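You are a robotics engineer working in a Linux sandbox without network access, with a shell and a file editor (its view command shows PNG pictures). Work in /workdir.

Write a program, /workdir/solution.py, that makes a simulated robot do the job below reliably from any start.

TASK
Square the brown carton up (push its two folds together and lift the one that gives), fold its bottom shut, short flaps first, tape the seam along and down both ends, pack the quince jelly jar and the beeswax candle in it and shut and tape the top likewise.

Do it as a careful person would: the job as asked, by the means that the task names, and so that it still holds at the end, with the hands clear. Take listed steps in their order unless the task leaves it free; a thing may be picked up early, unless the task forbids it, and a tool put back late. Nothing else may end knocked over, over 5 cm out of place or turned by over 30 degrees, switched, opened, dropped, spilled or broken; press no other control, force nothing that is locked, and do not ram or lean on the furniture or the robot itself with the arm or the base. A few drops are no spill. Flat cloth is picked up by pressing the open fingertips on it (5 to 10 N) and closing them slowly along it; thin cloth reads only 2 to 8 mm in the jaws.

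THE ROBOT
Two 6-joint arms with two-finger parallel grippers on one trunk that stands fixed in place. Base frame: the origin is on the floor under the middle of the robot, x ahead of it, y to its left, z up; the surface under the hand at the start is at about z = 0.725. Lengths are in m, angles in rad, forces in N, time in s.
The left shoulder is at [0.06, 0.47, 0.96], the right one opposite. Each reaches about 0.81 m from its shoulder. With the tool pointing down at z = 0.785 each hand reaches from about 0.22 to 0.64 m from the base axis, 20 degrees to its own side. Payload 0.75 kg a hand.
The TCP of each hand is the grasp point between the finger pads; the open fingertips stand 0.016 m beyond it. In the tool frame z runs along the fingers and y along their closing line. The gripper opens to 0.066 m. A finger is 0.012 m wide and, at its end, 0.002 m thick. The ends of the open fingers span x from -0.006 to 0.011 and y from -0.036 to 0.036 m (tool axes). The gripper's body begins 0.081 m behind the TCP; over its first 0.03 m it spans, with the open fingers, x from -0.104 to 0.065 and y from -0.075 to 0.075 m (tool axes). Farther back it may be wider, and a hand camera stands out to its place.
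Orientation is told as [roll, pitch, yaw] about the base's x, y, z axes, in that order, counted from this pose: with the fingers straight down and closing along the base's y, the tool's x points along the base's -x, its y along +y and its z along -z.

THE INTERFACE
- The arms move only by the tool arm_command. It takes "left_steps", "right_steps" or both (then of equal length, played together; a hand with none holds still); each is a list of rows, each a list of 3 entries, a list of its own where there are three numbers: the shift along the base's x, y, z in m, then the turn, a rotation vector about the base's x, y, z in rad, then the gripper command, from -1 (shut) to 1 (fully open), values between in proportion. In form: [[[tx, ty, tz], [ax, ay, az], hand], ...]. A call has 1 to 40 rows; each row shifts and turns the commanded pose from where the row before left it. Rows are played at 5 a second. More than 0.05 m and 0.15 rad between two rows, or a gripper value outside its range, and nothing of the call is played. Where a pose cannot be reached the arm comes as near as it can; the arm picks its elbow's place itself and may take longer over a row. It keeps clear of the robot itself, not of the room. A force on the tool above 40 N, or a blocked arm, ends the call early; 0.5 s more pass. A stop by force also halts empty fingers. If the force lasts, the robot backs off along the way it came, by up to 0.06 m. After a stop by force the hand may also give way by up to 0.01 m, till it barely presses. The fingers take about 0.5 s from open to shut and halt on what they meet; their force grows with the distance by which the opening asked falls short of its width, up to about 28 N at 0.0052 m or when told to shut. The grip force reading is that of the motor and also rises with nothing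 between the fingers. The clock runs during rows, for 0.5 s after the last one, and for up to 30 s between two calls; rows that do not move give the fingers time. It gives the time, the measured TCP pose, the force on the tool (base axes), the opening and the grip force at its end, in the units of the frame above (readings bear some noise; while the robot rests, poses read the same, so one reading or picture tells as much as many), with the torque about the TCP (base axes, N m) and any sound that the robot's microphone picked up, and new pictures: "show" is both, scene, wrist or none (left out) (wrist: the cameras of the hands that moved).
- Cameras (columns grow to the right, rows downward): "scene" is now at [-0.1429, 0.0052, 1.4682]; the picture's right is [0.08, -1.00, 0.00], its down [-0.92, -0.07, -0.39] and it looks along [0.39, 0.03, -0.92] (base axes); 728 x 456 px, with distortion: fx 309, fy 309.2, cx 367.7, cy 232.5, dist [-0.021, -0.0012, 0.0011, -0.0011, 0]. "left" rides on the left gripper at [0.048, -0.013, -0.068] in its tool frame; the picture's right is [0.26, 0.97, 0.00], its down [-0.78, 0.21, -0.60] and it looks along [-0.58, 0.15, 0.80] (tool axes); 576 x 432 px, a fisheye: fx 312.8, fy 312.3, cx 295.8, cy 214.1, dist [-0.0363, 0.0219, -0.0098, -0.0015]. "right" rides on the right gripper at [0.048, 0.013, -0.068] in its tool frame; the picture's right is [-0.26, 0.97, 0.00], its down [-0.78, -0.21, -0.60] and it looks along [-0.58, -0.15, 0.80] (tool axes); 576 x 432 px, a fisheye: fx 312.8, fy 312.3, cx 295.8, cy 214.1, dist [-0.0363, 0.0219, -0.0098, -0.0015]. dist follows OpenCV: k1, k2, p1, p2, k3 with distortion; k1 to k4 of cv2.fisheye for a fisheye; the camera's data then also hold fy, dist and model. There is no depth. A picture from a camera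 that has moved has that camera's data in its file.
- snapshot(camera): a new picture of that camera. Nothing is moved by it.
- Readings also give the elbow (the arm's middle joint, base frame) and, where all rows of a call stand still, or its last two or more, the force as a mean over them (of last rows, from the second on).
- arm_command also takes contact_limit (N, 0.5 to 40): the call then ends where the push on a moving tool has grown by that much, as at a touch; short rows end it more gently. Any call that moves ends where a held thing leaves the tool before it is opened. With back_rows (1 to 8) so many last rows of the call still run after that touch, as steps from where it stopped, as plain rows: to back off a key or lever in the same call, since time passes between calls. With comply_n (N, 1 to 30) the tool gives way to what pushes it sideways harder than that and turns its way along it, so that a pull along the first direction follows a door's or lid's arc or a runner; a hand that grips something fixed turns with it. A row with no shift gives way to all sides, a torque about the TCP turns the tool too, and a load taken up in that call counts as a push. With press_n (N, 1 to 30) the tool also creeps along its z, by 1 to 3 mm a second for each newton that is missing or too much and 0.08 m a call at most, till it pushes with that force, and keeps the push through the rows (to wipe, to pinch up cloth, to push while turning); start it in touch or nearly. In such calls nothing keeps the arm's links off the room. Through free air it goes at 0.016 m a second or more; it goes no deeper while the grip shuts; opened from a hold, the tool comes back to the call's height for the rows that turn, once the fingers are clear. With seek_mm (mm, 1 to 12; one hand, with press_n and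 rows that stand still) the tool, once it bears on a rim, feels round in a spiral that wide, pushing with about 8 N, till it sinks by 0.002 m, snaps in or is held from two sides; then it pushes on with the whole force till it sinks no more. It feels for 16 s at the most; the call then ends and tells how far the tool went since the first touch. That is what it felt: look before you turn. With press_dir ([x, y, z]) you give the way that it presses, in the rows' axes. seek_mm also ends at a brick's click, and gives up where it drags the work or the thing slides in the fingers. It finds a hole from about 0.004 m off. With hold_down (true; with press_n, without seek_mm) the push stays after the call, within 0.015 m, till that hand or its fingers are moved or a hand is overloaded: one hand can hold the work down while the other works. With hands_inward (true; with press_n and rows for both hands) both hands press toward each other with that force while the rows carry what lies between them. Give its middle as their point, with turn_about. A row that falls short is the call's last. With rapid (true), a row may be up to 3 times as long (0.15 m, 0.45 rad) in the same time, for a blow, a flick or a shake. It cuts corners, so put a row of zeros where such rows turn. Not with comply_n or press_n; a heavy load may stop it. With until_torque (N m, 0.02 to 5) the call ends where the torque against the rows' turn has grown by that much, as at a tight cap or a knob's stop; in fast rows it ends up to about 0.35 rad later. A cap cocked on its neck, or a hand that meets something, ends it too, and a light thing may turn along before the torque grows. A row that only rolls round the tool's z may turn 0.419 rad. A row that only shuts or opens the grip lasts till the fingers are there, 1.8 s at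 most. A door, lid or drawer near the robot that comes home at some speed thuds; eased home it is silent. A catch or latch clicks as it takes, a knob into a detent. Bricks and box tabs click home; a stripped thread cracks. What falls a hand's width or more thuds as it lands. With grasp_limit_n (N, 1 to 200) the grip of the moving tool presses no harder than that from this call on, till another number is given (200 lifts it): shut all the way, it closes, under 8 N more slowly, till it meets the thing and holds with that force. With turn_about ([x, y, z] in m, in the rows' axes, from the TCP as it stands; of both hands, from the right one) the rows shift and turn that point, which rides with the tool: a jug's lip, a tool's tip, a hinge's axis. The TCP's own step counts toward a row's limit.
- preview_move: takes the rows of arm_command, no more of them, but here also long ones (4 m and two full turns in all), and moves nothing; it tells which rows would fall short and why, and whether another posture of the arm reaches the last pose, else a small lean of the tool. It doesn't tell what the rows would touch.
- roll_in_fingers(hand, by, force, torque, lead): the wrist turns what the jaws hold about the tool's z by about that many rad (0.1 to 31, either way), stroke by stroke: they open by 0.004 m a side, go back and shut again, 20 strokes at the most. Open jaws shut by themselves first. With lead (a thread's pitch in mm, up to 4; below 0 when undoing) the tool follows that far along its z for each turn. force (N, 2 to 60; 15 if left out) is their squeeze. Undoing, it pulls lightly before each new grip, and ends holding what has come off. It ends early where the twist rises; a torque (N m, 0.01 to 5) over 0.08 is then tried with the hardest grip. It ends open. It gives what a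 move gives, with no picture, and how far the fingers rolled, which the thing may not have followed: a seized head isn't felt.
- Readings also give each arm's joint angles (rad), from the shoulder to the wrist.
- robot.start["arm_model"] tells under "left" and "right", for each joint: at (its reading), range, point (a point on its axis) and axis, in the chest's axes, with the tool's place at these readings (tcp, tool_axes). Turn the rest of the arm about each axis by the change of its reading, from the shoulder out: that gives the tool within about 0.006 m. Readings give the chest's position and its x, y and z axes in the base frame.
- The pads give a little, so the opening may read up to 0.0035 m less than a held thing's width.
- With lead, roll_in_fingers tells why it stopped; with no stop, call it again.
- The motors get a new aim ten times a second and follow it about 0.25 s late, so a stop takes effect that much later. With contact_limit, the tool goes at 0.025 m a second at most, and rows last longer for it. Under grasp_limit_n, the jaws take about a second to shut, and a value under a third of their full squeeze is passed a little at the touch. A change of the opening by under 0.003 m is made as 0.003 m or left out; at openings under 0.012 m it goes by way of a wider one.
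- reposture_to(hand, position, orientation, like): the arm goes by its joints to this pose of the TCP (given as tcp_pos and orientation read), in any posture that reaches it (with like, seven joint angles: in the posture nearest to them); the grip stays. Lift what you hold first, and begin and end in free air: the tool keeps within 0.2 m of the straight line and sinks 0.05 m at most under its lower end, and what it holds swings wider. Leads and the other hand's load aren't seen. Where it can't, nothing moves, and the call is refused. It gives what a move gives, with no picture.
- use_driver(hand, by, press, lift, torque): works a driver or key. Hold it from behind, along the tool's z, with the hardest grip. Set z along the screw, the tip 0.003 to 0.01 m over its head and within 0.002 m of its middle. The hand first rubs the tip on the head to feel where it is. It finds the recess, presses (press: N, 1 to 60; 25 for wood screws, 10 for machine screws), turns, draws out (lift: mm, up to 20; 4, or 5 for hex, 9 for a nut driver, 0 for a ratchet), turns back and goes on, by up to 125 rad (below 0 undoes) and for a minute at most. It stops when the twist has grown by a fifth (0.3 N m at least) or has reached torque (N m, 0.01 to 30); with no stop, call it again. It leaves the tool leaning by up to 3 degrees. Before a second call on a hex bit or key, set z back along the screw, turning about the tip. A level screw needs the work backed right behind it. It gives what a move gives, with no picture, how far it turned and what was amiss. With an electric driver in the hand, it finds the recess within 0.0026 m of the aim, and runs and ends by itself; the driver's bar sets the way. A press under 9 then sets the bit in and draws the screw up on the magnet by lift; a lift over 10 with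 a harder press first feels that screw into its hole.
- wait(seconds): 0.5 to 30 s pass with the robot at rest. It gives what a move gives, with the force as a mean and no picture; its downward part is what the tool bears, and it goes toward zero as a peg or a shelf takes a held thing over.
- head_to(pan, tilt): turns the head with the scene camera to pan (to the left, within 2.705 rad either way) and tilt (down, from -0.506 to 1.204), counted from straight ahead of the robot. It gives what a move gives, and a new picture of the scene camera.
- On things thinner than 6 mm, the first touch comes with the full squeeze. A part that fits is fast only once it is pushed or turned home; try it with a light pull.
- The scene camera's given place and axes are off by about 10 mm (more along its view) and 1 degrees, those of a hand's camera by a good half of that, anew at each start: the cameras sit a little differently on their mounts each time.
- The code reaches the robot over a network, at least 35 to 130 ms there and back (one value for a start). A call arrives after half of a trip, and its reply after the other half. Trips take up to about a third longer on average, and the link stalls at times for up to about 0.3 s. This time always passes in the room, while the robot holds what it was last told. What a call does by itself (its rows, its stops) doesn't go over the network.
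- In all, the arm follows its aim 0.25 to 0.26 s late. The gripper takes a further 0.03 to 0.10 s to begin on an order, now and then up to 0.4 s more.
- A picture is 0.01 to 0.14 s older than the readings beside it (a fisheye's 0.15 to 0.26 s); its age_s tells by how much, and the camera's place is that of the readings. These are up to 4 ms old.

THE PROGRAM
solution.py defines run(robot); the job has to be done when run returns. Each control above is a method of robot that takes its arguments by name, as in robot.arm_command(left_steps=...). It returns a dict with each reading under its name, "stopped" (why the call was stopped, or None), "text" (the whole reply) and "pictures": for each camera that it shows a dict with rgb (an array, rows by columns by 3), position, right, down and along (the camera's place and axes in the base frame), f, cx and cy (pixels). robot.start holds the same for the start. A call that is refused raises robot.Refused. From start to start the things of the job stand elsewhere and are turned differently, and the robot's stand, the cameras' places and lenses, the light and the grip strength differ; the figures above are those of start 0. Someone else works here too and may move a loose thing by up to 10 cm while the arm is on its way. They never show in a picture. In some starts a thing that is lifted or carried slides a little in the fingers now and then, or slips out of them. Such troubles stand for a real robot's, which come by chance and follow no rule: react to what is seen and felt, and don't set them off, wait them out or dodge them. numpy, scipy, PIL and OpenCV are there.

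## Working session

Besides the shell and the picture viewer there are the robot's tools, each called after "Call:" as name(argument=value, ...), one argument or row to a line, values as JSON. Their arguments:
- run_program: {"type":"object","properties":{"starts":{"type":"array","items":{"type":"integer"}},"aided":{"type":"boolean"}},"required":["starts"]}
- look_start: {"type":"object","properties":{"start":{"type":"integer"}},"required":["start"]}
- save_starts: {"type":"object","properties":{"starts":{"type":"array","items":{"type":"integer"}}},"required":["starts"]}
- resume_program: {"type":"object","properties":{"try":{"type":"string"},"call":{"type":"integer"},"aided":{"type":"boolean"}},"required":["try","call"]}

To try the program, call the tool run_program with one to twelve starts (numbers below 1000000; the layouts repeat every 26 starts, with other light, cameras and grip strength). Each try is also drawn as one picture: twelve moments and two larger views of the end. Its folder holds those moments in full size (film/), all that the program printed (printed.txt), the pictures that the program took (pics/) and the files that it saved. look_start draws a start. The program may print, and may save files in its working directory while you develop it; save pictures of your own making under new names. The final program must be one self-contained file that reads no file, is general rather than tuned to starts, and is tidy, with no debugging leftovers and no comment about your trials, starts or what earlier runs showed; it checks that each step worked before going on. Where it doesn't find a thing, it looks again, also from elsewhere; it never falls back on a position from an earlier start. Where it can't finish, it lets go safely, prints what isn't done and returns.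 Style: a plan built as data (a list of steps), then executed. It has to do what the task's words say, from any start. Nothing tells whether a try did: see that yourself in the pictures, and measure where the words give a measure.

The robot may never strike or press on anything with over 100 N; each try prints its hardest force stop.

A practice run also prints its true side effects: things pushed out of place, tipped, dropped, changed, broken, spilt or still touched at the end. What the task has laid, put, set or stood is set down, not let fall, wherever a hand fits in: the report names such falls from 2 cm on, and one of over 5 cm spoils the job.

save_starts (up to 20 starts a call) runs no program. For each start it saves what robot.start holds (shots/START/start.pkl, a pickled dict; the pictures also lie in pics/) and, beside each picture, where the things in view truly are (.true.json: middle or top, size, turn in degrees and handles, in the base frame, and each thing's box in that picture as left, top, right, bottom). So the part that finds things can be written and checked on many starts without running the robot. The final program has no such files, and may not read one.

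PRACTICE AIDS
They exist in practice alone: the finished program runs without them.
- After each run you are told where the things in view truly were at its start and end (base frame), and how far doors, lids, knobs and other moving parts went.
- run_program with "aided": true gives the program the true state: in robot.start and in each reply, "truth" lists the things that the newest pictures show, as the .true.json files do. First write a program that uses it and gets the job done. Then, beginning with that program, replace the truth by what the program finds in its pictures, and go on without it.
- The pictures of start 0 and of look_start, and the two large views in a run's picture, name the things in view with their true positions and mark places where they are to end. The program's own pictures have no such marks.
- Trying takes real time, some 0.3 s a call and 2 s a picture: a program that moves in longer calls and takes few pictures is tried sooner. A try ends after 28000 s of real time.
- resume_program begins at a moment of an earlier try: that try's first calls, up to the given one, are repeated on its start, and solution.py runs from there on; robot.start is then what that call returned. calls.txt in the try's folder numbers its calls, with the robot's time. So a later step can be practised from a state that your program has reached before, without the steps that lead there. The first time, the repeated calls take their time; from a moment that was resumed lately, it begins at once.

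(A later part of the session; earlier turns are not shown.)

```bash
cd /workdir/dev; cat job5.py job6.py
```

```text
    def clasp(self, spot, pitch, place, tipped):
        """Takes the inverted carton by its end walls between the pads of the outer fingers, and sets it down
        at place, tipped away from the robot. spot: how far toward the far wall and the top from its middle."""
        arms = self.arms

        def between(box, k, gap, lift=0., force=0., back=0., up=0.):
            now, angle = box.toward(place, k), k * rad(tipped)
            A = Rz(now.yaw + np.pi / 2) @ Ry(angle)
            middle = np.array([now.x, now.y, TABLE + HEIGHT['inverted'] * np.cos(angle) + (WIDE + CARD) / 2 * np.sin(angle) + lift])
            ways = {}
            for h in HANDS:
                out, R = -SIDE[h] * Y, Ry(rad(pitch)) @ leaning(rad(22), SIDE[h] * Y, Y) @ Rz(SIDE[h] * rad(pitch) / 6)
                point = [spot[0], 0, spot[1]] + (LONG / 2 + gap) * out + .033 * SIDE[h] * R[:, 1] + back * Ry(rad(pitch)) @ Z
                ways[h] = eased(h, tip_at(middle + A @ point + up * (Z - .4 * X), A @ R, -force * A @ out, 1), .59)
            return ways

        def gap_at(k):
            return np.mean([SIDE[h] * (arms.at(h).p - way.p) @ box.toward(place, k).u for h, way in between(box, k, 0).items()])
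        if self.carton.stance != 'inverted':
            return
        box = self.hover(lambda box: between(box, 0, .07, back=.03, up=.05))
        arms.place(between(box, 0, .03, back=.035), .004)
        arms.place(between(box, 0, .028), .003, step=.012)
        for limit in (5, 7, 10):
            demand(arms.move(between(box, 0, -.026), step=.004, contact_limit=limit), 'the end walls were missed')
            gap = gap_at(0)
            arms.move(between(box, 0, gap, 0, SQUEEZE), step=.005)
            arms.show('clamped %.0f %.0f' % (gap * 1e3, gap_at(0) * 1e3))  #D
            if gap - gap_at(0) < .005 or MOCK: gap *= not MOCK; break  #D
            if gap - gap_at(0) < .005:
                break
        demand(gap - gap_at(0) < .009, 'the end walls give no hold')
        self.perhaps = [place]
        arms.move(between(box, 0, gap, .02, SQUEEZE), step=.005)
        for shares in np.linspace(.05, 1, 12).reshape(3, 4):
            arms.move(in_turn([between(box, k, gap, .032, SQUEEZE) for k in shares]), step=.01, turn=.06)
            arms.show('carried %.0f' % (gap_at(shares[-1]) * 1e3))  #D
            if MOCK: continue  #D
            gap += np.clip(gap_at(shares[-1]) - gap, -.006, .006)
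        arms.move(between(box, 1, gap, -.002, SQUEEZE), step=.006)
        arms.show('set')  #D
        arms.move(in_turn([between(box, 1, gap), between(box, 1, gap + .018), between(box, 1, gap + .03, up=.05)]), step=.01)
        self.carton, self.perhaps = place, [box]
        demand(self.look().stance == place.stance, 'the carton slipped between the hands')

    def straighten(self):
        self.clasp((0, WALL / 2 - .016), -15, self.carton.but(x=.45, y=0., yaw=-np.pi / 2), 0)

    def lay_down(self):
        """Tips the inverted carton, so that it lies with its open end toward the robot."""
        self.clasp((.022 - WIDE / 2, -.015), -63, Carton('lying', .455, 0., -np.pi / 2, taped=True), 90)

    def pack(self, name, side):
        """Sets a thing on the carton's floor, on its far (1) or near (-1) side. The hand's camera faces the free side."""
        arms = self.arms

        def over(foot, up=0., grip=None):
            across = side * np.cross(Z, self.carton.u)
            return {'left': Way(foot + (ITEM_HEIGHT[name] - .002 + up) * Z, leaning(rad(8), across, np.cross(Z, across)), grip=grip)}

        def find():
            self.rest()
            return self.eyes.item(name)

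        def beneath(item):
            arms.place(over(item.p, .045), .003)
            return self.eyes.item_under_hand(name, item)
        foot = self.approach(find(), lambda item: over(item.p, .09, 1), beneath, find).p
        arms.place(over(foot, .035))
        arms.place(over(foot), step=.012)
        arms.set_grip({'left': -1}, 7, grasp_limit_n=14)
        arms.show('grip', 'left')  #D
        demand(.04 < arms.opening('left') < .056, f'the {name} was missed')
        self.way_back = [over(foot, .19), over(foot)]
        arms.move(in_turn([over(foot, .02), over(foot, .19)]), step=.02)
        box = self.carton = self.eyes.carton([self.carton])
        floor = np.r_[(box.c + side * .029 * np.cross(Z, box.u))[:2], TABLE + .005]
        arms.place(over(floor, .19), step=.025)
        arms.show('above', 'left'); arms.snap('left')  #D
        arms.place(over(floor, .03), step=.015)
        arms.touch(['left'], over(floor)['left'].tip[2])
        arms.show('down', 'left')  #D
        demand(arms.opening('left') > .04, f'the {name} has left the hand')
        arms.set_grip({'left': 1}, 4, grasp_limit_n=200)
        self.way_back = []
        arms.move(over(floor, .15), step=.02)
        self.eyes.item_under_hand(name, Spot(floor)); arms.snap()  #D
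        self.rest()

    def let_go(self):
        """Sets down what the hands hold, opens them and takes them away."""
        arms = self.arms
        arms.wait(.5)
        with suppress(Trouble):
            if self.in_hand is not None and arms.holds('right'):
                self.withdraw_gun()
                self.lay_gun()
            elif self.way_back and arms.holds('left'):
                arms.shift('left', (self.way_back[0]['left'].p - arms.goal['left'].p) * Z, step=.02)
                arms.place(in_turn(self.way_back), .003, step=.02)
        self.in_hand, self.way_back, arms.load['right'] = None, [], None
        laden = list(filter(arms.holds, HANDS))
        if laden:
            with suppress(Trouble):
                drop = min(arms.at(h).tip[2] for h in laden) - TABLE
                arms.move({h: eased(h, arms.goal[h].moved(-drop * Z)) for h in laden}, step=.005, contact_limit=6)
            arms.set_grip(dict.fromkeys(laden, 1), grasp_limit_n=200)
        self.rest()

    def recover(self):
        self.let_go()
        if self.carton.stance != 'lying' and not self.carton.taped:
            self.perhaps += [self.carton.but(flaps=flaps) for flaps in (OPEN, SHORT_FOLDED, CREASED, SHUT)]
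        self.look()


# back: how many steps before it the work is taken up again, if the step fails.
Step = namedtuple('Step', 'what action arguments back', defaults=((), 0))
ATTEMPTS = 5


def shutting(end):
    return [Step(f'fold the short {end} flaps', Job.fold_short),
            Step(f'fold the long {end} flaps', Job.fold_long),
            Step(f'hold the {end} shut', Job.hold_shut),
            Step('take the tape gun', Job.take_gun, back=1),
            Step(f'tape the far end of the {end}', Job.tape_far_end, back=2),
            Step(f'tape the seam of the {end}', Job.tape_seam, back=3),
            Step(f'tape the near end of the {end}', Job.tape_near_end, back=4),
            Step('put the tape gun back', Job.return_gun),
            Step(f'check the tape of the {end}', Job.check_tape, back=6)]


PLAN = [Step('find the carton', Job.begin),
        Step('square the carton up', Job.square),
        Step('stand it bottom up', Job.stand, ('inverted',), back=1),
        *shutting('bottom'),
        Step('set the carton straight', Job.straighten),
        Step('lay it on its side', Job.lay_down, back=1),
        Step('stand it on its bottom', Job.stand, ('upright',)),
        Step(f'pack the {JAR}', Job.pack, (JAR, 1)),
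        Step(f'pack the {CANDLE}', Job.pack, (CANDLE, -1)),
        *shutting('top')]


def run(robot):
    job, setbacks, index = Job(robot), Counter(), 0
    index = restore(job, setbacks)  #D
    while index < len(PLAN) and max(setbacks.values(), default=0) < ATTEMPTS:
        step = PLAN[index]
        if mark(job, index, setbacks): return  #D
        try:
            step.action(job, *step.arguments)
            index += 1
        except (Trouble, robot.Refused) as trouble:
            print(f'Setback ({step.what}): {trouble}')
            if setback(job, trouble, setbacks): return  #D
            setbacks[index] += 1
            index -= step.back * (setbacks[index] < ATTEMPTS)
            with suppress(Trouble, robot.Refused):
                job.recover()
    mark(job, index, setbacks)  #D
    for doubt in job.doubts:
        print(f'Not sure: {doubt}')
    print('Not done: ' + '; '.join(step.what for step in PLAN[index:]) if PLAN[index:] else 'Done.')
```

```bash
cd /workdir/dev; cat head.py kin.py arms.py model.py
```

```text
"""Squares a flat carton up, folds and tapes its bottom, packs a jar and a candle in it, and shuts and tapes its top.

The things are found by fitting models of their edges and colours to the pictures. The work itself is the list PLAN.
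"""
from collections import Counter, namedtuple
from contextlib import suppress

import cv2
import numpy as np
from scipy.optimize import least_squares
from scipy.spatial import cKDTree
from scipy.spatial.transform import Rotation as Rot

X, Y, Z = np.eye(3)
DOWNWARD = np.diag([-1., 1., -1.])
rad = np.radians


def rot(v):
    return Rot.from_rotvec(v).as_matrix()


def rvec(R):
    return Rot.from_matrix(R).as_rotvec()


def Ry(angle):
    c, s = np.cos(angle), np.sin(angle)
    return np.array([[c, 0, s], [0, 1, 0], [-s, 0, c]])


def Rz(angle):
    c, s = np.cos(angle), np.sin(angle)
    return np.array([[c, -s, 0], [s, c, 0], [0, 0, 1]])


def unit(v):
    return np.asarray(v, float) / np.linalg.norm(v)


def clipped(v, limit):
    return v * min(1., limit / max(np.linalg.norm(v), 1e-9))


def frame(z, y):
    z = unit(z)
    y = unit(y - z * (y @ z))
    return np.column_stack([np.cross(y, z), y, z])


HANDS, SIDE = ('left', 'right'), {'left': -1, 'right': 1}
SHOULDER = {h: np.array([.06, -SIDE[h] * .47, .96]) for h in HANDS}
UPPER_ARM, FOREARM, HAND = np.array([.06, 0, .3]), .3, .2
RANGE = np.array([[-3.054, 3.054], [-1.815, 1.2217], [.035, 3.1067], [-3.054, 3.054], [-1.8326, 2.199], [-3.054, 3.054]])
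STIFFNESS = np.array([70., 250, 250, 80, 120, 15])
DRAG = np.array([.001, .012, .008, .003, .004, .005])
MOST_LAG = .105  # of the first joint behind its aim; with more, the arm counts as blocked


def links(hand, q):
    """The tool's place and axes, and the Jacobian."""
    side, shoulder = SIDE[hand], SHOULDER[hand]
    A = Rz(side * q[0])
    B = A @ Ry(q[1])
    C = B @ Ry(q[2])
    D = C @ Rz(side * q[3])
    R = D @ Ry(q[4]) @ Rz(side * q[5])
    elbow = shoulder + B @ UPPER_ARM
    wrist = elbow + FOREARM * C[:, 2]
    p = wrist + HAND * R[:, 2]
    axes = np.array([side * Z, A[:, 1], A[:, 1], side * C[:, 2], D[:, 1], side * R[:, 2]])
    return p, R, np.c_[np.cross(axes, p - np.array([shoulder, shoulder, elbow, elbow, wrist, wrist])), axes].T


def postures(hand, p, R):
    """The joint angles that reach a pose with the elbow up, for either bend of the wrist."""
    side, wrist, upper = SIDE[hand], p - HAND * R[:, 2] - SHOULDER[hand], np.linalg.norm(UPPER_ARM)
    cosine = (wrist @ wrist - upper ** 2 - FOREARM ** 2) / (2 * upper * FOREARM)
    if abs(cosine) > 1:
        return []
    bearing, bend, crook = np.arctan2(wrist[1], wrist[0]), np.arccos(cosine), np.arctan2(UPPER_ARM[0], UPPER_ARM[2])
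    lean = np.arctan2(np.hypot(*wrist[:2]), wrist[2]) - np.arctan2(FOREARM * np.sin(bend), upper + FOREARM * cosine)
    M = (Rz(bearing) @ Ry(lean + bend)).T @ R
    return [np.array([side * bearing, lean - crook, bend + crook, side * np.arctan2(s * M[1, 2], s * M[0, 2]),
                      s * np.arccos(np.clip(M[2, 2], -1, 1)), side * np.arctan2(s * M[2, 1], -s * M[2, 0])]) for s in (1, -1)]


class Trouble(Exception):
    """A step did not work."""


def demand(condition, otherwise):
    if not condition:
        raise Trouble(otherwise)


class Way:
    """A pose of a hand, with the wrench that it is to exert there and its grip command."""

    def __init__(self, p, R, force=(0, 0, 0), grip=None, torque=(0, 0, 0)):
        self.p, self.R, self.grip = np.array(p, float), R, grip
        self.wrench = np.r_[force, torque].astype(float)

    def moved(self, shift=0., force=(0, 0, 0), grip=None):
        return Way(self.p + shift, self.R, force, grip)

    def toward(self, other, k):
        mix = self.wrench + k * (other.wrench - self.wrench)
        R = rot(k * rvec(other.R @ self.R.T)) @ self.R
        return Way(self.p + k * (other.p - self.p), R, mix[:3], other.grip, mix[3:])

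    @property
    def tip(self):
        return self.p + .016 * self.R[:, 2]


def tip_at(point, R, force=(0, 0, 0), grip=None):
    return Way(point - .016 * R[:, 2], R, force, grip)


def eased(hand, way, reach=.58):
    """The same place, with the tool leaning toward its shoulder as far as the reach demands."""
    R = way.R
    for _ in range(90):
        wrist = way.tip - .216 * R[:, 2] - SHOULDER[hand]
        if np.linalg.norm(wrist) <= reach:
            break
        R = rot(.015 * unit(np.cross(R[:, 2], wrist))) @ R
    return Way(way.tip - .016 * R[:, 2], R, way.wrench[:3], way.grip, way.wrench[3:])


def allowed_postures(hand, way):
    allowed = [q for q in postures(hand, way.p, way.R) if np.all((RANGE[:, 0] < q) & (q < RANGE[:, 1]))]
    demand(allowed, f'the {hand} hand cannot reach {np.round(way.p, 3)}')
    return allowed


def next_posture(hand, way, before):
    q = min(allowed_postures(hand, way), key=lambda q: np.abs(q - before).sum())
    demand(np.abs(q - before).max() < .8, f'the {hand} wrist would have to flip')
    return q


class Arms:
    """Moves the hands along poses, leading the soft joints by their friction and their load."""

    def __init__(self, robot):
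        self.robot, self.last, self.sounds = robot, robot.start, []
        self.order, self.goal, self.q, self.lead, self.trim = {}, {}, {}, {}, {}
        self.grip, self.load = dict.fromkeys(HANDS, 1.), dict.fromkeys(HANDS)
        for h in HANDS:
            self.resync(h)

    def note(self, reply):
        if 'left_tcp_pos' in reply:
            self.last = reply
        self.sounds += str(reply.get('heard') or '').replace(',', ' ').split()
        return reply

    def at(self, h):
        return Way(self.last[h + '_tcp_pos'], Rot.from_euler('xyz', self.last[h + '_orientation']).as_matrix() @ DOWNWARD)

    def opening(self, h):
        return self.last[h + '_opening']

    def holds(self, h):
        return self.grip[h] < 0 and self.opening(h) > .0015

    def resync(self, h):
        """Starts afresh from where the hand stands."""
        self.order[h] = self.goal[h] = self.at(h)
        self.q[h], self.lead[h], self.trim[h] = np.delete(self.last[h + '_joint angles'], 2), np.zeros(6), np.zeros(6)

    def absorb_trim(self, h):
        """Keeps a share of the last trim for good: it tells of an offset of the commanded pose."""
        d = .6 * self.trim[h]
        self.order[h] = Way(self.order[h].p - d[:3], rot(-d[3:]) @ self.order[h].R)
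        self.trim[h] = np.zeros(6)

    def row(self, h, way):
        q = next_posture(h, way, self.q[h])
        self.lead[h] = np.clip(self.lead[h] + 8 * (q - self.q[h]), -DRAG, DRAG)
        wrench = way.wrench.copy()
        if self.load[h] is not None:
            weight, centre = self.load[h]
            wrench += weight * np.r_[Z, np.cross(way.R @ centre, Z)]
        J = links(h, q)[2]
        give = J.T @ wrench / STIFFNESS
        d = self.trim[h] + J @ (self.lead[h] + give * min(1., MOST_LAG / max(abs(give[0]), 1e-9)))
        shift = clipped(way.p + d[:3] - self.order[h].p, .0495)
        turn = clipped(rvec(rot(d[3:]) @ way.R @ self.order[h].R.T), .149)
        self.order[h] = Way(self.order[h].p + shift, rot(turn) @ self.order[h].R)
        self.goal[h], self.q[h] = way, q
        if way.grip is not None:
            self.grip[h] = float(way.grip)
        return [shift.tolist(), turn.tolist(), self.grip[h]]

    def move(self, ways, step=.03, turn=.11, keep_trim=False, **options):
        """ways: for each hand a Way or a list of them. Tells whether a contact_limit ended it."""
        ways = {h: [self.goal[h]] + (w if isinstance(w, list) else [w]) for h, w in ways.items()}
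        fine = {h: [] for h in ways}
        for legs in zip(*[zip(w, w[1:]) for w in ways.values()]):
            n = max(max(np.linalg.norm(b.p - a.p) / step, np.linalg.norm(rvec(b.R @ a.R.T)) / turn,
                        np.linalg.norm(b.wrench[:3] - a.wrench[:3]) / (400 * step)) for a, b in legs)
            n = max(1, int(np.ceil(n - 1e-6)))
            for h, (a, b) in zip(ways, legs):
                fine[h] += [eased(h, a.toward(b, k / n), .59) for k in range(1, n + 1)]
        for h in ways:
            q = self.q[h]
            for way in fine[h]:
                q = next_posture(h, way, q)
            if not keep_trim:
                self.absorb_trim(h)
        count = len(fine[h])
        for i in range(0, count, 40):
            rows = {h + '_steps': [self.row(h, way) for way in fine[h][i:i + 40]] for h in ways}
            reply = self.note(self.robot.arm_command(**rows, **options))
            why = reply['stopped'] or ('out of reach' if 'out of reach' in reply['text'] else None)
            if why:
                for h in ways:
                    self.resync(h)
                demand('contact_limit' in options and 'left the tool' not in why, why)
                return True
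        return False

    def settle(self, hands, within=.002, tries=3):
        """Trims the command till the hands, in free air, stand at their goals."""
        for _ in range(tries):
            off = [h for h in hands if np.linalg.norm(self.at(h).p - self.goal[h].p) > within]
            if not off:
                return
            for h in off:
                at, goal, J = self.at(h), self.goal[h], links(h, self.q[h])[2]
                miss = np.r_[clipped(goal.p - at.p, .015), clipped(rvec(goal.R @ at.R.T), .06)]
                turn = np.linalg.solve(J.T @ J + 1e-4 * np.eye(6), J.T @ miss)
                back = (turn * self.lead[h] < 0) & (np.abs(turn) > .002)
                self.lead[h] = np.where(back, .3 * self.lead[h], self.lead[h])
                self.trim[h] = self.trim[h] + .9 * miss
            self.move({h: self.goal[h] for h in off}, keep_trim=True)

    def place(self, ways, within=.002, **options):
        self.move(ways, **options)
        self.settle(ways, within)

    def travel(self, ways, **options):
        """Goes by the joints, so that the wrists turn the way that they can."""
        ways = {h: eased(h, way, .59) for h, way in ways.items()}
        ends = {h: allowed_postures(h, way)[0] for h, way in ways.items()}
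        n = 1 + int(max(np.abs(q - self.q[h]).max() for h, q in ends.items()) / .25)
        legs = {h: [Way(*links(h, self.q[h] + (q - self.q[h]) * k / n)[:2], grip=ways[h].grip) for k in range(1, n)] + [ways[h]]
                for h, q in ends.items()}
        self.move(legs, **options)

    def shift(self, h, shift, **options):
        return self.move({h: self.goal[h].moved(shift)}, **options)

    def touch(self, hands, level):
        """Lowers the hands till they meet something, which is expected with the fingertips at that level.
        A stop far above it may be the joints' friction, and is tried again harder. Tells the level met."""
        for limit in (4, 7, 10):
            drop = self.goal[hands[0]].tip[2] - level + .022
            demand(self.move({h: self.goal[h].moved(-drop * Z) for h in hands}, step=.004, contact_limit=limit), 'nothing was felt beneath the hand')
            met = self.at(hands[0]).tip[2]
            if met < level + .011:
                break
        demand(met < level + .03, 'something is in the way of the hand')
        return met

    def set_grip(self, grips, rows=4, **options):
        self.grip.update(grips)
        steps = {h + '_steps': [[[0, 0, 0], [0, 0, 0], float(g)]] * rows for h, g in grips.items()}
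        if self.note(self.robot.arm_command(**steps, **options))['stopped']:
            for h in grips:
                self.resync(h)

    def wait(self, seconds):
        self.note(self.robot.wait(seconds=seconds))


TABLE, TRAY = .725, .73
LONG, WIDE, WALL, FLAP, CARD = .2, .129, .101, .066, .0035
ROLLER, CELL = .012, LONG / 12
OPEN, SHORT_FOLDED, CREASED, SHUT = rad([[0, 0, 0, 0], [106, 106, 0, 0], [103, 103, 53, 53], [103, 103, 90, 90]])
HEIGHT = {'inverted': FLAP + WALL / 2, 'upright': .002 + WALL / 2}
JAR, CANDLE = 'quince jelly jar', 'beeswax candle'
ITEM_HEIGHT = {JAR: .066, CANDLE: .061}
# The gun's frame: the origin in its roller, x away from its handle, z up when it lies.
GUN_GRIP, GUN_NOSE, GUN_MASS = np.array([[-.2, .034, -.007], [.01, .034, -.029], [-.125, .045, 0]])


def heading(yaw):
    return np.array([np.cos(yaw), np.sin(yaw), 0.])


def wrapped(angle):
    return (angle + np.pi) % (2 * np.pi) - np.pi


class Carton:
    """The carton lying, inverted or upright: its middle c, the way u of its long walls, d of its short walls
    and t of the end that is worked on. flaps: how far that end's left, right, near and far flaps are folded.
    taped: that end is or, if it lies, its far end."""

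    def __init__(self, stance, x, y, yaw, angle=np.pi / 2, flaps=OPEN, taped=False):
        self.stance, self.x, self.y, self.yaw, self.angle = stance, x, y, yaw, angle
        self.flaps, self.taped = flaps, taped
        self.u = heading(yaw)
        if stance == 'lying':
            self.d, self.t = np.cos(angle) * self.u + np.sin(angle) * Z, np.cross(self.u, Z)
            self.c = np.array([x, y, TABLE + CARD / 2 + WIDE / 2 * np.sin(angle)])
        else:
            self.d, self.t = heading(yaw + angle), Z
            self.c = np.array([x, y, TABLE + HEIGHT[stance]])
        self.top, self.row = self.c + WALL / 2 * self.t, np.r_[x, y, yaw, angle, self.flaps[1:]]

    def but(self, **changes):
        names = 'stance', 'x', 'y', 'yaw', 'angle', 'flaps', 'taped'
        return Carton(**{**{name: getattr(self, name) for name in names}, **changes})

    def toward(self, other, k):
        return self.but(**{n: getattr(self, n) + k * (getattr(other, n) - getattr(self, n)) for n in ('x', 'y', 'yaw', 'angle')})

    def off(self, other):
        return np.linalg.norm(self.c - other.c) + .1 * abs(self.yaw - other.yaw)

    def fold(self, hand):
        return self.c + SIDE[hand] * (LONG / 2 * self.u + WIDE / 2 * self.d)

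    def on_seam(self, ahead, up=0.):
        """Where the roller's middle is when it rolls on the seam, so far toward the near end."""
        return self.top - ahead * self.u + (CARD / 2 + ROLLER + up) * Z

    def on_end(self, side, down):
        return self.top + side * (LONG / 2 + CARD + ROLLER) * self.u - down * Z


class Spot:
    """Where a thing is: the foot of the jar or the candle, or the middle and the yaw of the lying gun."""

    def __init__(self, p, yaw=0.):
        self.p, self.yaw = p, yaw

    def off(self, other):
        return max(np.linalg.norm(self.p - other.p), .08 * abs(wrapped(self.yaw - other.yaw)))

    def toward(self, other, k):
        return Spot(self.p + k * (other.p - self.p), self.yaw + k * (other.yaw - self.yaw))

    def point(self, of_gun):
        return self.p + Rz(self.yaw) @ (of_gun - GUN_MASS)

    def turned(self, yaw, about):
        return Spot(self.point(about) - Rz(yaw) @ (about - GUN_MASS), yaw)
```

```bash
cd /workdir/dev; cat eye1.py eye2.py
```

```text
BOARD = np.array([-.241, .168, .591, .851])


def blurred(image, sigma):
    return cv2.GaussianBlur(image, (0, 0), sigma)


def pixels(image, uv):
    """The image's values at rows of places between its pixels; nought outside it."""
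    uv = uv.astype(np.float32)
    return cv2.remap(image, uv[..., 0], uv[..., 1], cv2.INTER_LINEAR)


class View:
    """A picture with its camera. mount: how far the camera is shifted and turned, in its own axes."""

    def __init__(self, picture, mount):
        self.fisheye, self.dist = picture.get('model') == 'fisheye', np.array(picture['dist'], float)
        scale = 1 / 3 if self.fisheye else 1
        self.rgb = cv2.resize(np.asarray(picture['rgb'], np.float32), None, fx=scale, fy=scale, interpolation=cv2.INTER_AREA)
        axes = Rot.from_matrix(np.column_stack([picture[k] for k in ('right', 'down', 'along')])).as_matrix()
        self.place, self.axes = picture['position'] + axes @ mount[:3], axes @ rot(mount[3:])
        self.focal = scale * np.array([picture['f'], picture['fy']])
        self.centre = scale * (np.array([picture['cx'], picture['cy']]) + .5) - .5

    def project(self, points):
        q = (points - self.place) @ self.axes
        if self.fisheye:
            aside = np.hypot(q[..., :1], q[..., 1:2]) + 1e-9
            angle = np.minimum(np.arctan2(aside, q[..., 2:]), 1.4)
            return q[..., :2] / aside * angle * np.polyval([*self.dist[::-1], 1], angle ** 2) * self.focal + self.centre
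        k1, k2, p1, p2, k3 = self.dist
        x, y = q[..., 0] / q[..., 2], q[..., 1] / q[..., 2]
        r2 = np.minimum(x * x + y * y, 4)
        grow = 1 + r2 * (k1 + r2 * (k2 + r2 * k3)) + 2 * (p1 * y + p2 * x)
        return np.stack([x * grow + p2 * r2, y * grow + p1 * r2], -1) * self.focal + self.centre

    def inside(self, uv, margin=2):
        return ((uv > margin) & (uv < np.array(self.rgb.shape[1::-1]) - 1 - margin)).all(-1)

    def across(self, points, tangents):
        """Where points of edges lie in the picture, and the way across the edges there."""
        uv = self.project(points)
        along = self.project(points + .001 * tangents) - uv
        return uv, along[..., ::-1] * [1, -1] / (np.linalg.norm(along, axis=-1, keepdims=True) + 1e-9)


def board_outline():
    back, front, side, top = BOARD
    corners = np.array([[front, side, top], [front, -side, top], [back, -side, top], [back, side, top]])
    sides = list(zip(corners, np.roll(corners, -1, 0)))
    return np.vstack([np.linspace(a, b, 74)[2:-2] for a, b in sides]), np.repeat([unit(b - a) for a, b in sides], 70, 0)


def board_edges(view, reach):
    """Points of the outline of the robot's black board, where they are seen, and the way across the edge there."""
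    points, tangents = board_outline()
    uv, out = view.across(points, tangents)
    offsets = np.arange(-reach, reach + .1, .25)
    ahead = ((points - view.place) @ view.axes[:, 2] > .2) & view.inside(uv, reach + 1)
    points, uv, out = points[ahead], uv[ahead], out[ahead]
    profile = pixels(blurred(view.rgb, .7), uv[:, None] + offsets[:, None] * out[:, None])
    if reach > 5:
        hue = profile / (profile.sum(-1, keepdims=True) + 20)
        hue -= hue.mean(-1, keepdims=True)
        coloured = np.linalg.norm(hue - np.median(hue[:, :8], (0, 1)), axis=-1) > .05
        found, good = offsets[coloured.argmax(1)], coloured.any(1) & ~coloured[:, 0]
    else:
        energy = (np.diff(profile, axis=1) ** 2).sum(-1) ** 2
        found, good = energy @ (offsets[1:] - .125) / (energy.sum(1) + 1e-9), energy.max(1) > 6 * energy[:, [0, -1]].max(1) + 4
    return points[good], (uv + found[:, None] * out)[good], out[good]


def camera_mount(pictures):
    """How the scene camera truly sits, from the outline of the robot's own board."""
    mount = np.zeros(6)
    for reach in (28, 10, 3, 3):
        seen = [board_edges(View(picture, mount), reach) for picture in pictures]

        def misses(mount):
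            off = [((View(picture, mount).project(points) - uv) * out).sum(1) for picture, (points, uv, out) in zip(pictures, seen)]
            return np.r_[np.concatenate(off) / (reach / 10), mount / [.02, .02, .03, .04, .04, .04]]
        mount = least_squares(misses, mount, loss='cauchy' if reach < 20 else 'soft_l1', x_scale=.01).x
    return mount


TABLE_COLOUR, TAPE = np.float32([230, 190, 145]), .048


def ramp(values, nought, one):
    return np.clip((values - nought) / (one - nought), 0, 1).astype(np.float32)


class Scene(View):
    """A view with its colours balanced on the table, and with maps of its edges' strength and slant."""

    def __init__(self, picture, mount):
        super().__init__(picture, mount)
        smooth = blurred(self.rgb, .7)
        table = pixels(smooth, self.project(grid(np.linspace(.26, .62, 40), np.linspace(-.5, .5, 80), [TABLE])[None]))[0]
        wood = (table[:, 0] > 1.05 * table[:, 1]) & (table[:, 0] > .6 * np.percentile(table[:, 0], 97))
        red, green, blue = np.moveaxis(smooth * (TABLE_COLOUR / np.median(table[wood], 0) if wood.sum() > 20 else 1), -1, 0)
        self.light = red + green + blue
        self.warm, self.green = (red - blue) / (self.light + 40), (green - red) / (self.light + 40)
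        grey = (np.abs(self.warm - .02) < .06) & (np.abs(self.green + .02) < .035) & (self.light < 500)
        _, parts, sizes, _ = cv2.connectedComponentsWithStats(cv2.morphologyEx(grey.astype(np.uint8), cv2.MORPH_OPEN, np.ones((4, 4), np.uint8)))
        self.robot = ((parts > 0) & (sizes[parts, cv2.CC_STAT_AREA] > 160)).astype(np.uint8)
        hidden = cv2.dilate(self.robot, np.ones((6, 6), np.uint8)).astype(np.float32)
        down, right = np.gradient(np.dstack([np.log(self.light + 60), 5 * self.warm, 3 * self.green]), axis=(0, 1))
        slant = blurred(np.dstack([(right * right - down * down).sum(-1), 2 * (right * down).sum(-1)]), .8)
        energy = np.linalg.norm(slant, axis=-1, keepdims=True) + 1e-9
        slant *= np.log1p(energy / .02 ** 2) ** .6 / energy * (1 - hidden[..., None])
        fine = np.dstack([slant, hidden]).astype(np.float32)
        self.maps = fine, blurred(fine, 1.3), blurred(fine, 2.5)
        self.colours = {'green': ramp(self.green, 0, .05), 'orange': ramp(self.warm, .19, .25), 'pale': ramp(self.warm, .36, .26) * ramp(self.green, .04, .01),
                        'black': ramp(self.warm, .2, .14) * ramp(self.green, .05, .02) * ramp(self.light, 340, 250),
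                        'white': ramp(self.warm, .1, .07) * ramp(self.green, .02, 0) * ramp(self.light, 450, 520)}

    def hue(self, colour, points):
        """For rows of points: what share of them has this colour."""
        return pixels(self.colours[colour], self.project(points)).mean(-1)

    def edginess(self, points, tangents, level):
        """For rows of points on edges: how well the picture bears each out, and how far it is hidden."""
        uv, n = self.across(points, tangents)
        a, b, hidden = np.moveaxis(pixels(self.maps[level], uv), -1, 0)
        return a * (n[..., 0] ** 2 - n[..., 1] ** 2) + 2 * b * n[..., 0] * n[..., 1], hidden


def climb(score, start, spread, levels=(2, 2, 1, 1, 1, 0, 0, 0, 0, 0, 0, 0), count=160):
    """The best parameters near start. score takes rows of them and how blurred a picture to use."""
    draw, mean, cov = np.random.default_rng(0), np.array(start, float), np.diag(np.square(spread) + 1e-12)
    for level in levels:
        tried = mean + draw.standard_normal((count, len(mean))) @ np.linalg.cholesky(cov).T
        best = tried[np.argsort(-score(tried, level))[:count // 8]] - mean
        mean, cov = mean + best.mean(0), .25 * cov + .75 * best.T @ best / len(best)
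    return mean


def peaks(tried, scores, apart, count):
    """The best few rows that lie apart from each other."""
    found = []
    for _ in range(count):
        found.append(tried[scores.argmax()])
        scores = np.where((np.abs(tried - found[-1]) < apart).all(1), -np.inf, scores)
    return found


def grid(*axes):
    return np.stack(np.meshgrid(*axes), -1).reshape(-1, len(axes))


class CartonModel:
    """The carton's panels and edges, as sums of its axes u, d and t, its walls' normals and its flaps' ways."""

    def __init__(self, carton):
        self.stance = carton.stance
        u, d, t, short, long, *flaps = np.eye(9)
        other_shut = carton.stance == 'upright' or (carton.stance == 'lying' and carton.taped)
        self.panels, lines = [], []
        for i, (side, is_long) in enumerate(((-1, 0), (1, 0), (-1, 1), (1, 1))):
            way, half, out = (u, LONG / 2, side * long) if is_long else (d, WIDE / 2, side * short)
            middle = side * (WIDE / 2 * d if is_long else LONG / 2 * u) + CARD / 2 * out
            corner = middle - half * way - WALL / 2 * t
            self.panels.append((corner, 2 * half * way, WALL * t))
            if is_long:
                lines += [(corner + k * LONG * u + CARD / 2 * (2 * k - 1) * short, WALL * t, 1) for k in (0, 1)]
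            ends = (1, flaps[i], carton.flaps[i] > .3), (-1, -out if other_shut else -t, other_shut)
            for end, flap, folded in ends:
                inset = 0 if is_long else .004
                hinge, width = middle + end * (WALL / 2 - inset) * t - (half - .002) * way, 2 * (half - .002) * way
                lines.append((hinge, width, 1 if folded else .4))
                if end > 0 or not other_shut:
                    self.panels.append((hinge, width, FLAP * flap))
                    lines += [(hinge, FLAP * flap, 1), (hinge + width, FLAP * flap, 1), (hinge + FLAP * flap, width, 1)]
        if carton.taped and carton.stance != 'lying':
            for edge in (-TAPE / 2 * d, TAPE / 2 * d):
                start = edge + (WALL + CARD) / 2 * t - (LONG / 2 + CARD) * u
                lines += [(start, (LONG + 2 * CARD) * u, 1), (start, -3 * CELL * t, 1)]
        samples = [(a + k * b, b / np.abs(b).max(), weight) for a, b, weight in lines
                   for n in [int(np.abs(b).max() / .011)] for k in (np.arange(n) + .5) / n]
        self.points, self.tangents, self.weights = map(np.array, zip(*samples))

    def axes(self, rows):
        """rows: x, y, yaw, angle, and the folds of the short flaps, the near one and the far one."""
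        x, y, yaw, angle, *folds = (column[:, None] for column in np.atleast_2d(rows).T)
        u, level = np.cos(yaw) * X + np.sin(yaw) * Y, np.cos(yaw) * Y - np.sin(yaw) * X
        up = Z + 0 * u
        long, t, z = (up, -level, CARD + WIDE / 2 * np.sin(angle)) if self.stance == 'lying' else (level, up, HEIGHT[self.stance])
        d, short = np.cos(angle) * u + np.sin(angle) * long, np.sin(angle) * u - np.cos(angle) * long
        flaps = [np.cos(fold) * t - np.sin(fold) * out for fold, out in zip([folds[0]] + folds, (-short, short, -long, long))]
        return (x * X + y * Y + (TABLE + z) * Z)[:, None], np.stack([u, d, t, short, long] + flaps, 1)

    def in_view(self, row, eye):
        """Which of the edges' points no panel hides."""
        centre, axes = (a[0] for a in self.axes(row))
        points, seen = centre + self.points @ axes, True
        rays = eye - points
        for corner, a, b in np.array(self.panels) @ axes:
            normal = np.cross(a, b)
            far = (centre + corner - points) @ normal / (rays @ normal + 1e-12)
            on = (points + far[:, None] * rays - centre - corner) @ np.linalg.pinv([a, b])
            seen &= ~((far > .003) & (np.abs(on - .5) < .5).all(1))
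        return seen

    def scorer(self, scene, row, every=1):
        """Scores rows of parameters by the edges that are in view at this one."""
        k = np.flatnonzero(self.in_view(row, scene.place))[::every]

        def score(rows, level, hidden_worth=.4):
            centre, axes = self.axes(rows)
            edge, hidden = scene.edginess(centre + self.points[k] @ axes, self.tangents[k] @ axes, level)
            return (edge + hidden_worth * hidden) @ self.weights[k] / self.weights[k].sum()
        return score

    def fit(self, scene, row, spread):
        row = climb(self.scorer(scene, row, 2), row, spread, (2, 1, 1, 1, 0, 0))
        row = climb(self.scorer(scene, row), row, .3 * spread, (0,) * 6)
        return self.scorer(scene, row)(row, 0)[0], row

    def sheared(self, row, angle, side):
        """The row with another angle, the near or the far wall staying in its place."""
        new = row + np.r_[0, 0, 0, angle, 0, 0, 0]
        new[:2] += side * WIDE / 2 * (self.axes(new)[1][0, 1] - self.axes(row)[1][0, 1])[:2]
        return new


def find_carton(scene, prior, rigid=False):
    """The carton, in the stance of prior and within a hand's width of it, and how well it fits.
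    If rigid, it keeps the shape of prior."""
    model, folds = CartonModel(prior), prior.flaps[1:]
    loose = np.where((folds > .3) & (folds[1] < 1.4), .1, .02) * (prior.stance != 'lying')

    def best(starts):
        fits = [model.fit(scene, row, np.r_[.004, .004, .035, np.r_[.04 * (row[3] > .1), loose] * (not rigid)]) for row in starts]
        return max(fits, key=lambda fit: fit[0])[1]
    angles = rad([2, 25, 50, 70, 88]) if prior.stance == 'lying' and not prior.taped else rad([80, 89, 98])
    starts, shifts = [prior.row], np.arange(-.128, .129, .008)
    for angle in [prior.angle] if rigid else angles:
        tried = grid(prior.x + shifts, prior.y + shifts, prior.yaw + rad(np.arange(-42, 43, 6)), [angle], *folds[:, None])
        scores = model.scorer(scene, tried[len(tried) // 2], 3)(tried, 2)
        starts += peaks(tried, scores, np.r_[.02, .02, .2, np.ones(4)], 2)
    row = best(starts)
    if row[3] > .1 and not rigid:
        row = best([row] + [model.sheared(np.r_[row[:4], folds], angle, side) for angle in (-.12, .12) for side in (-1, 1)])
    return prior.but(x=row[0], y=row[1], yaw=row[2], angle=max(row[3], rad(2))), model.scorer(scene, row)(row, 0)[0]
```

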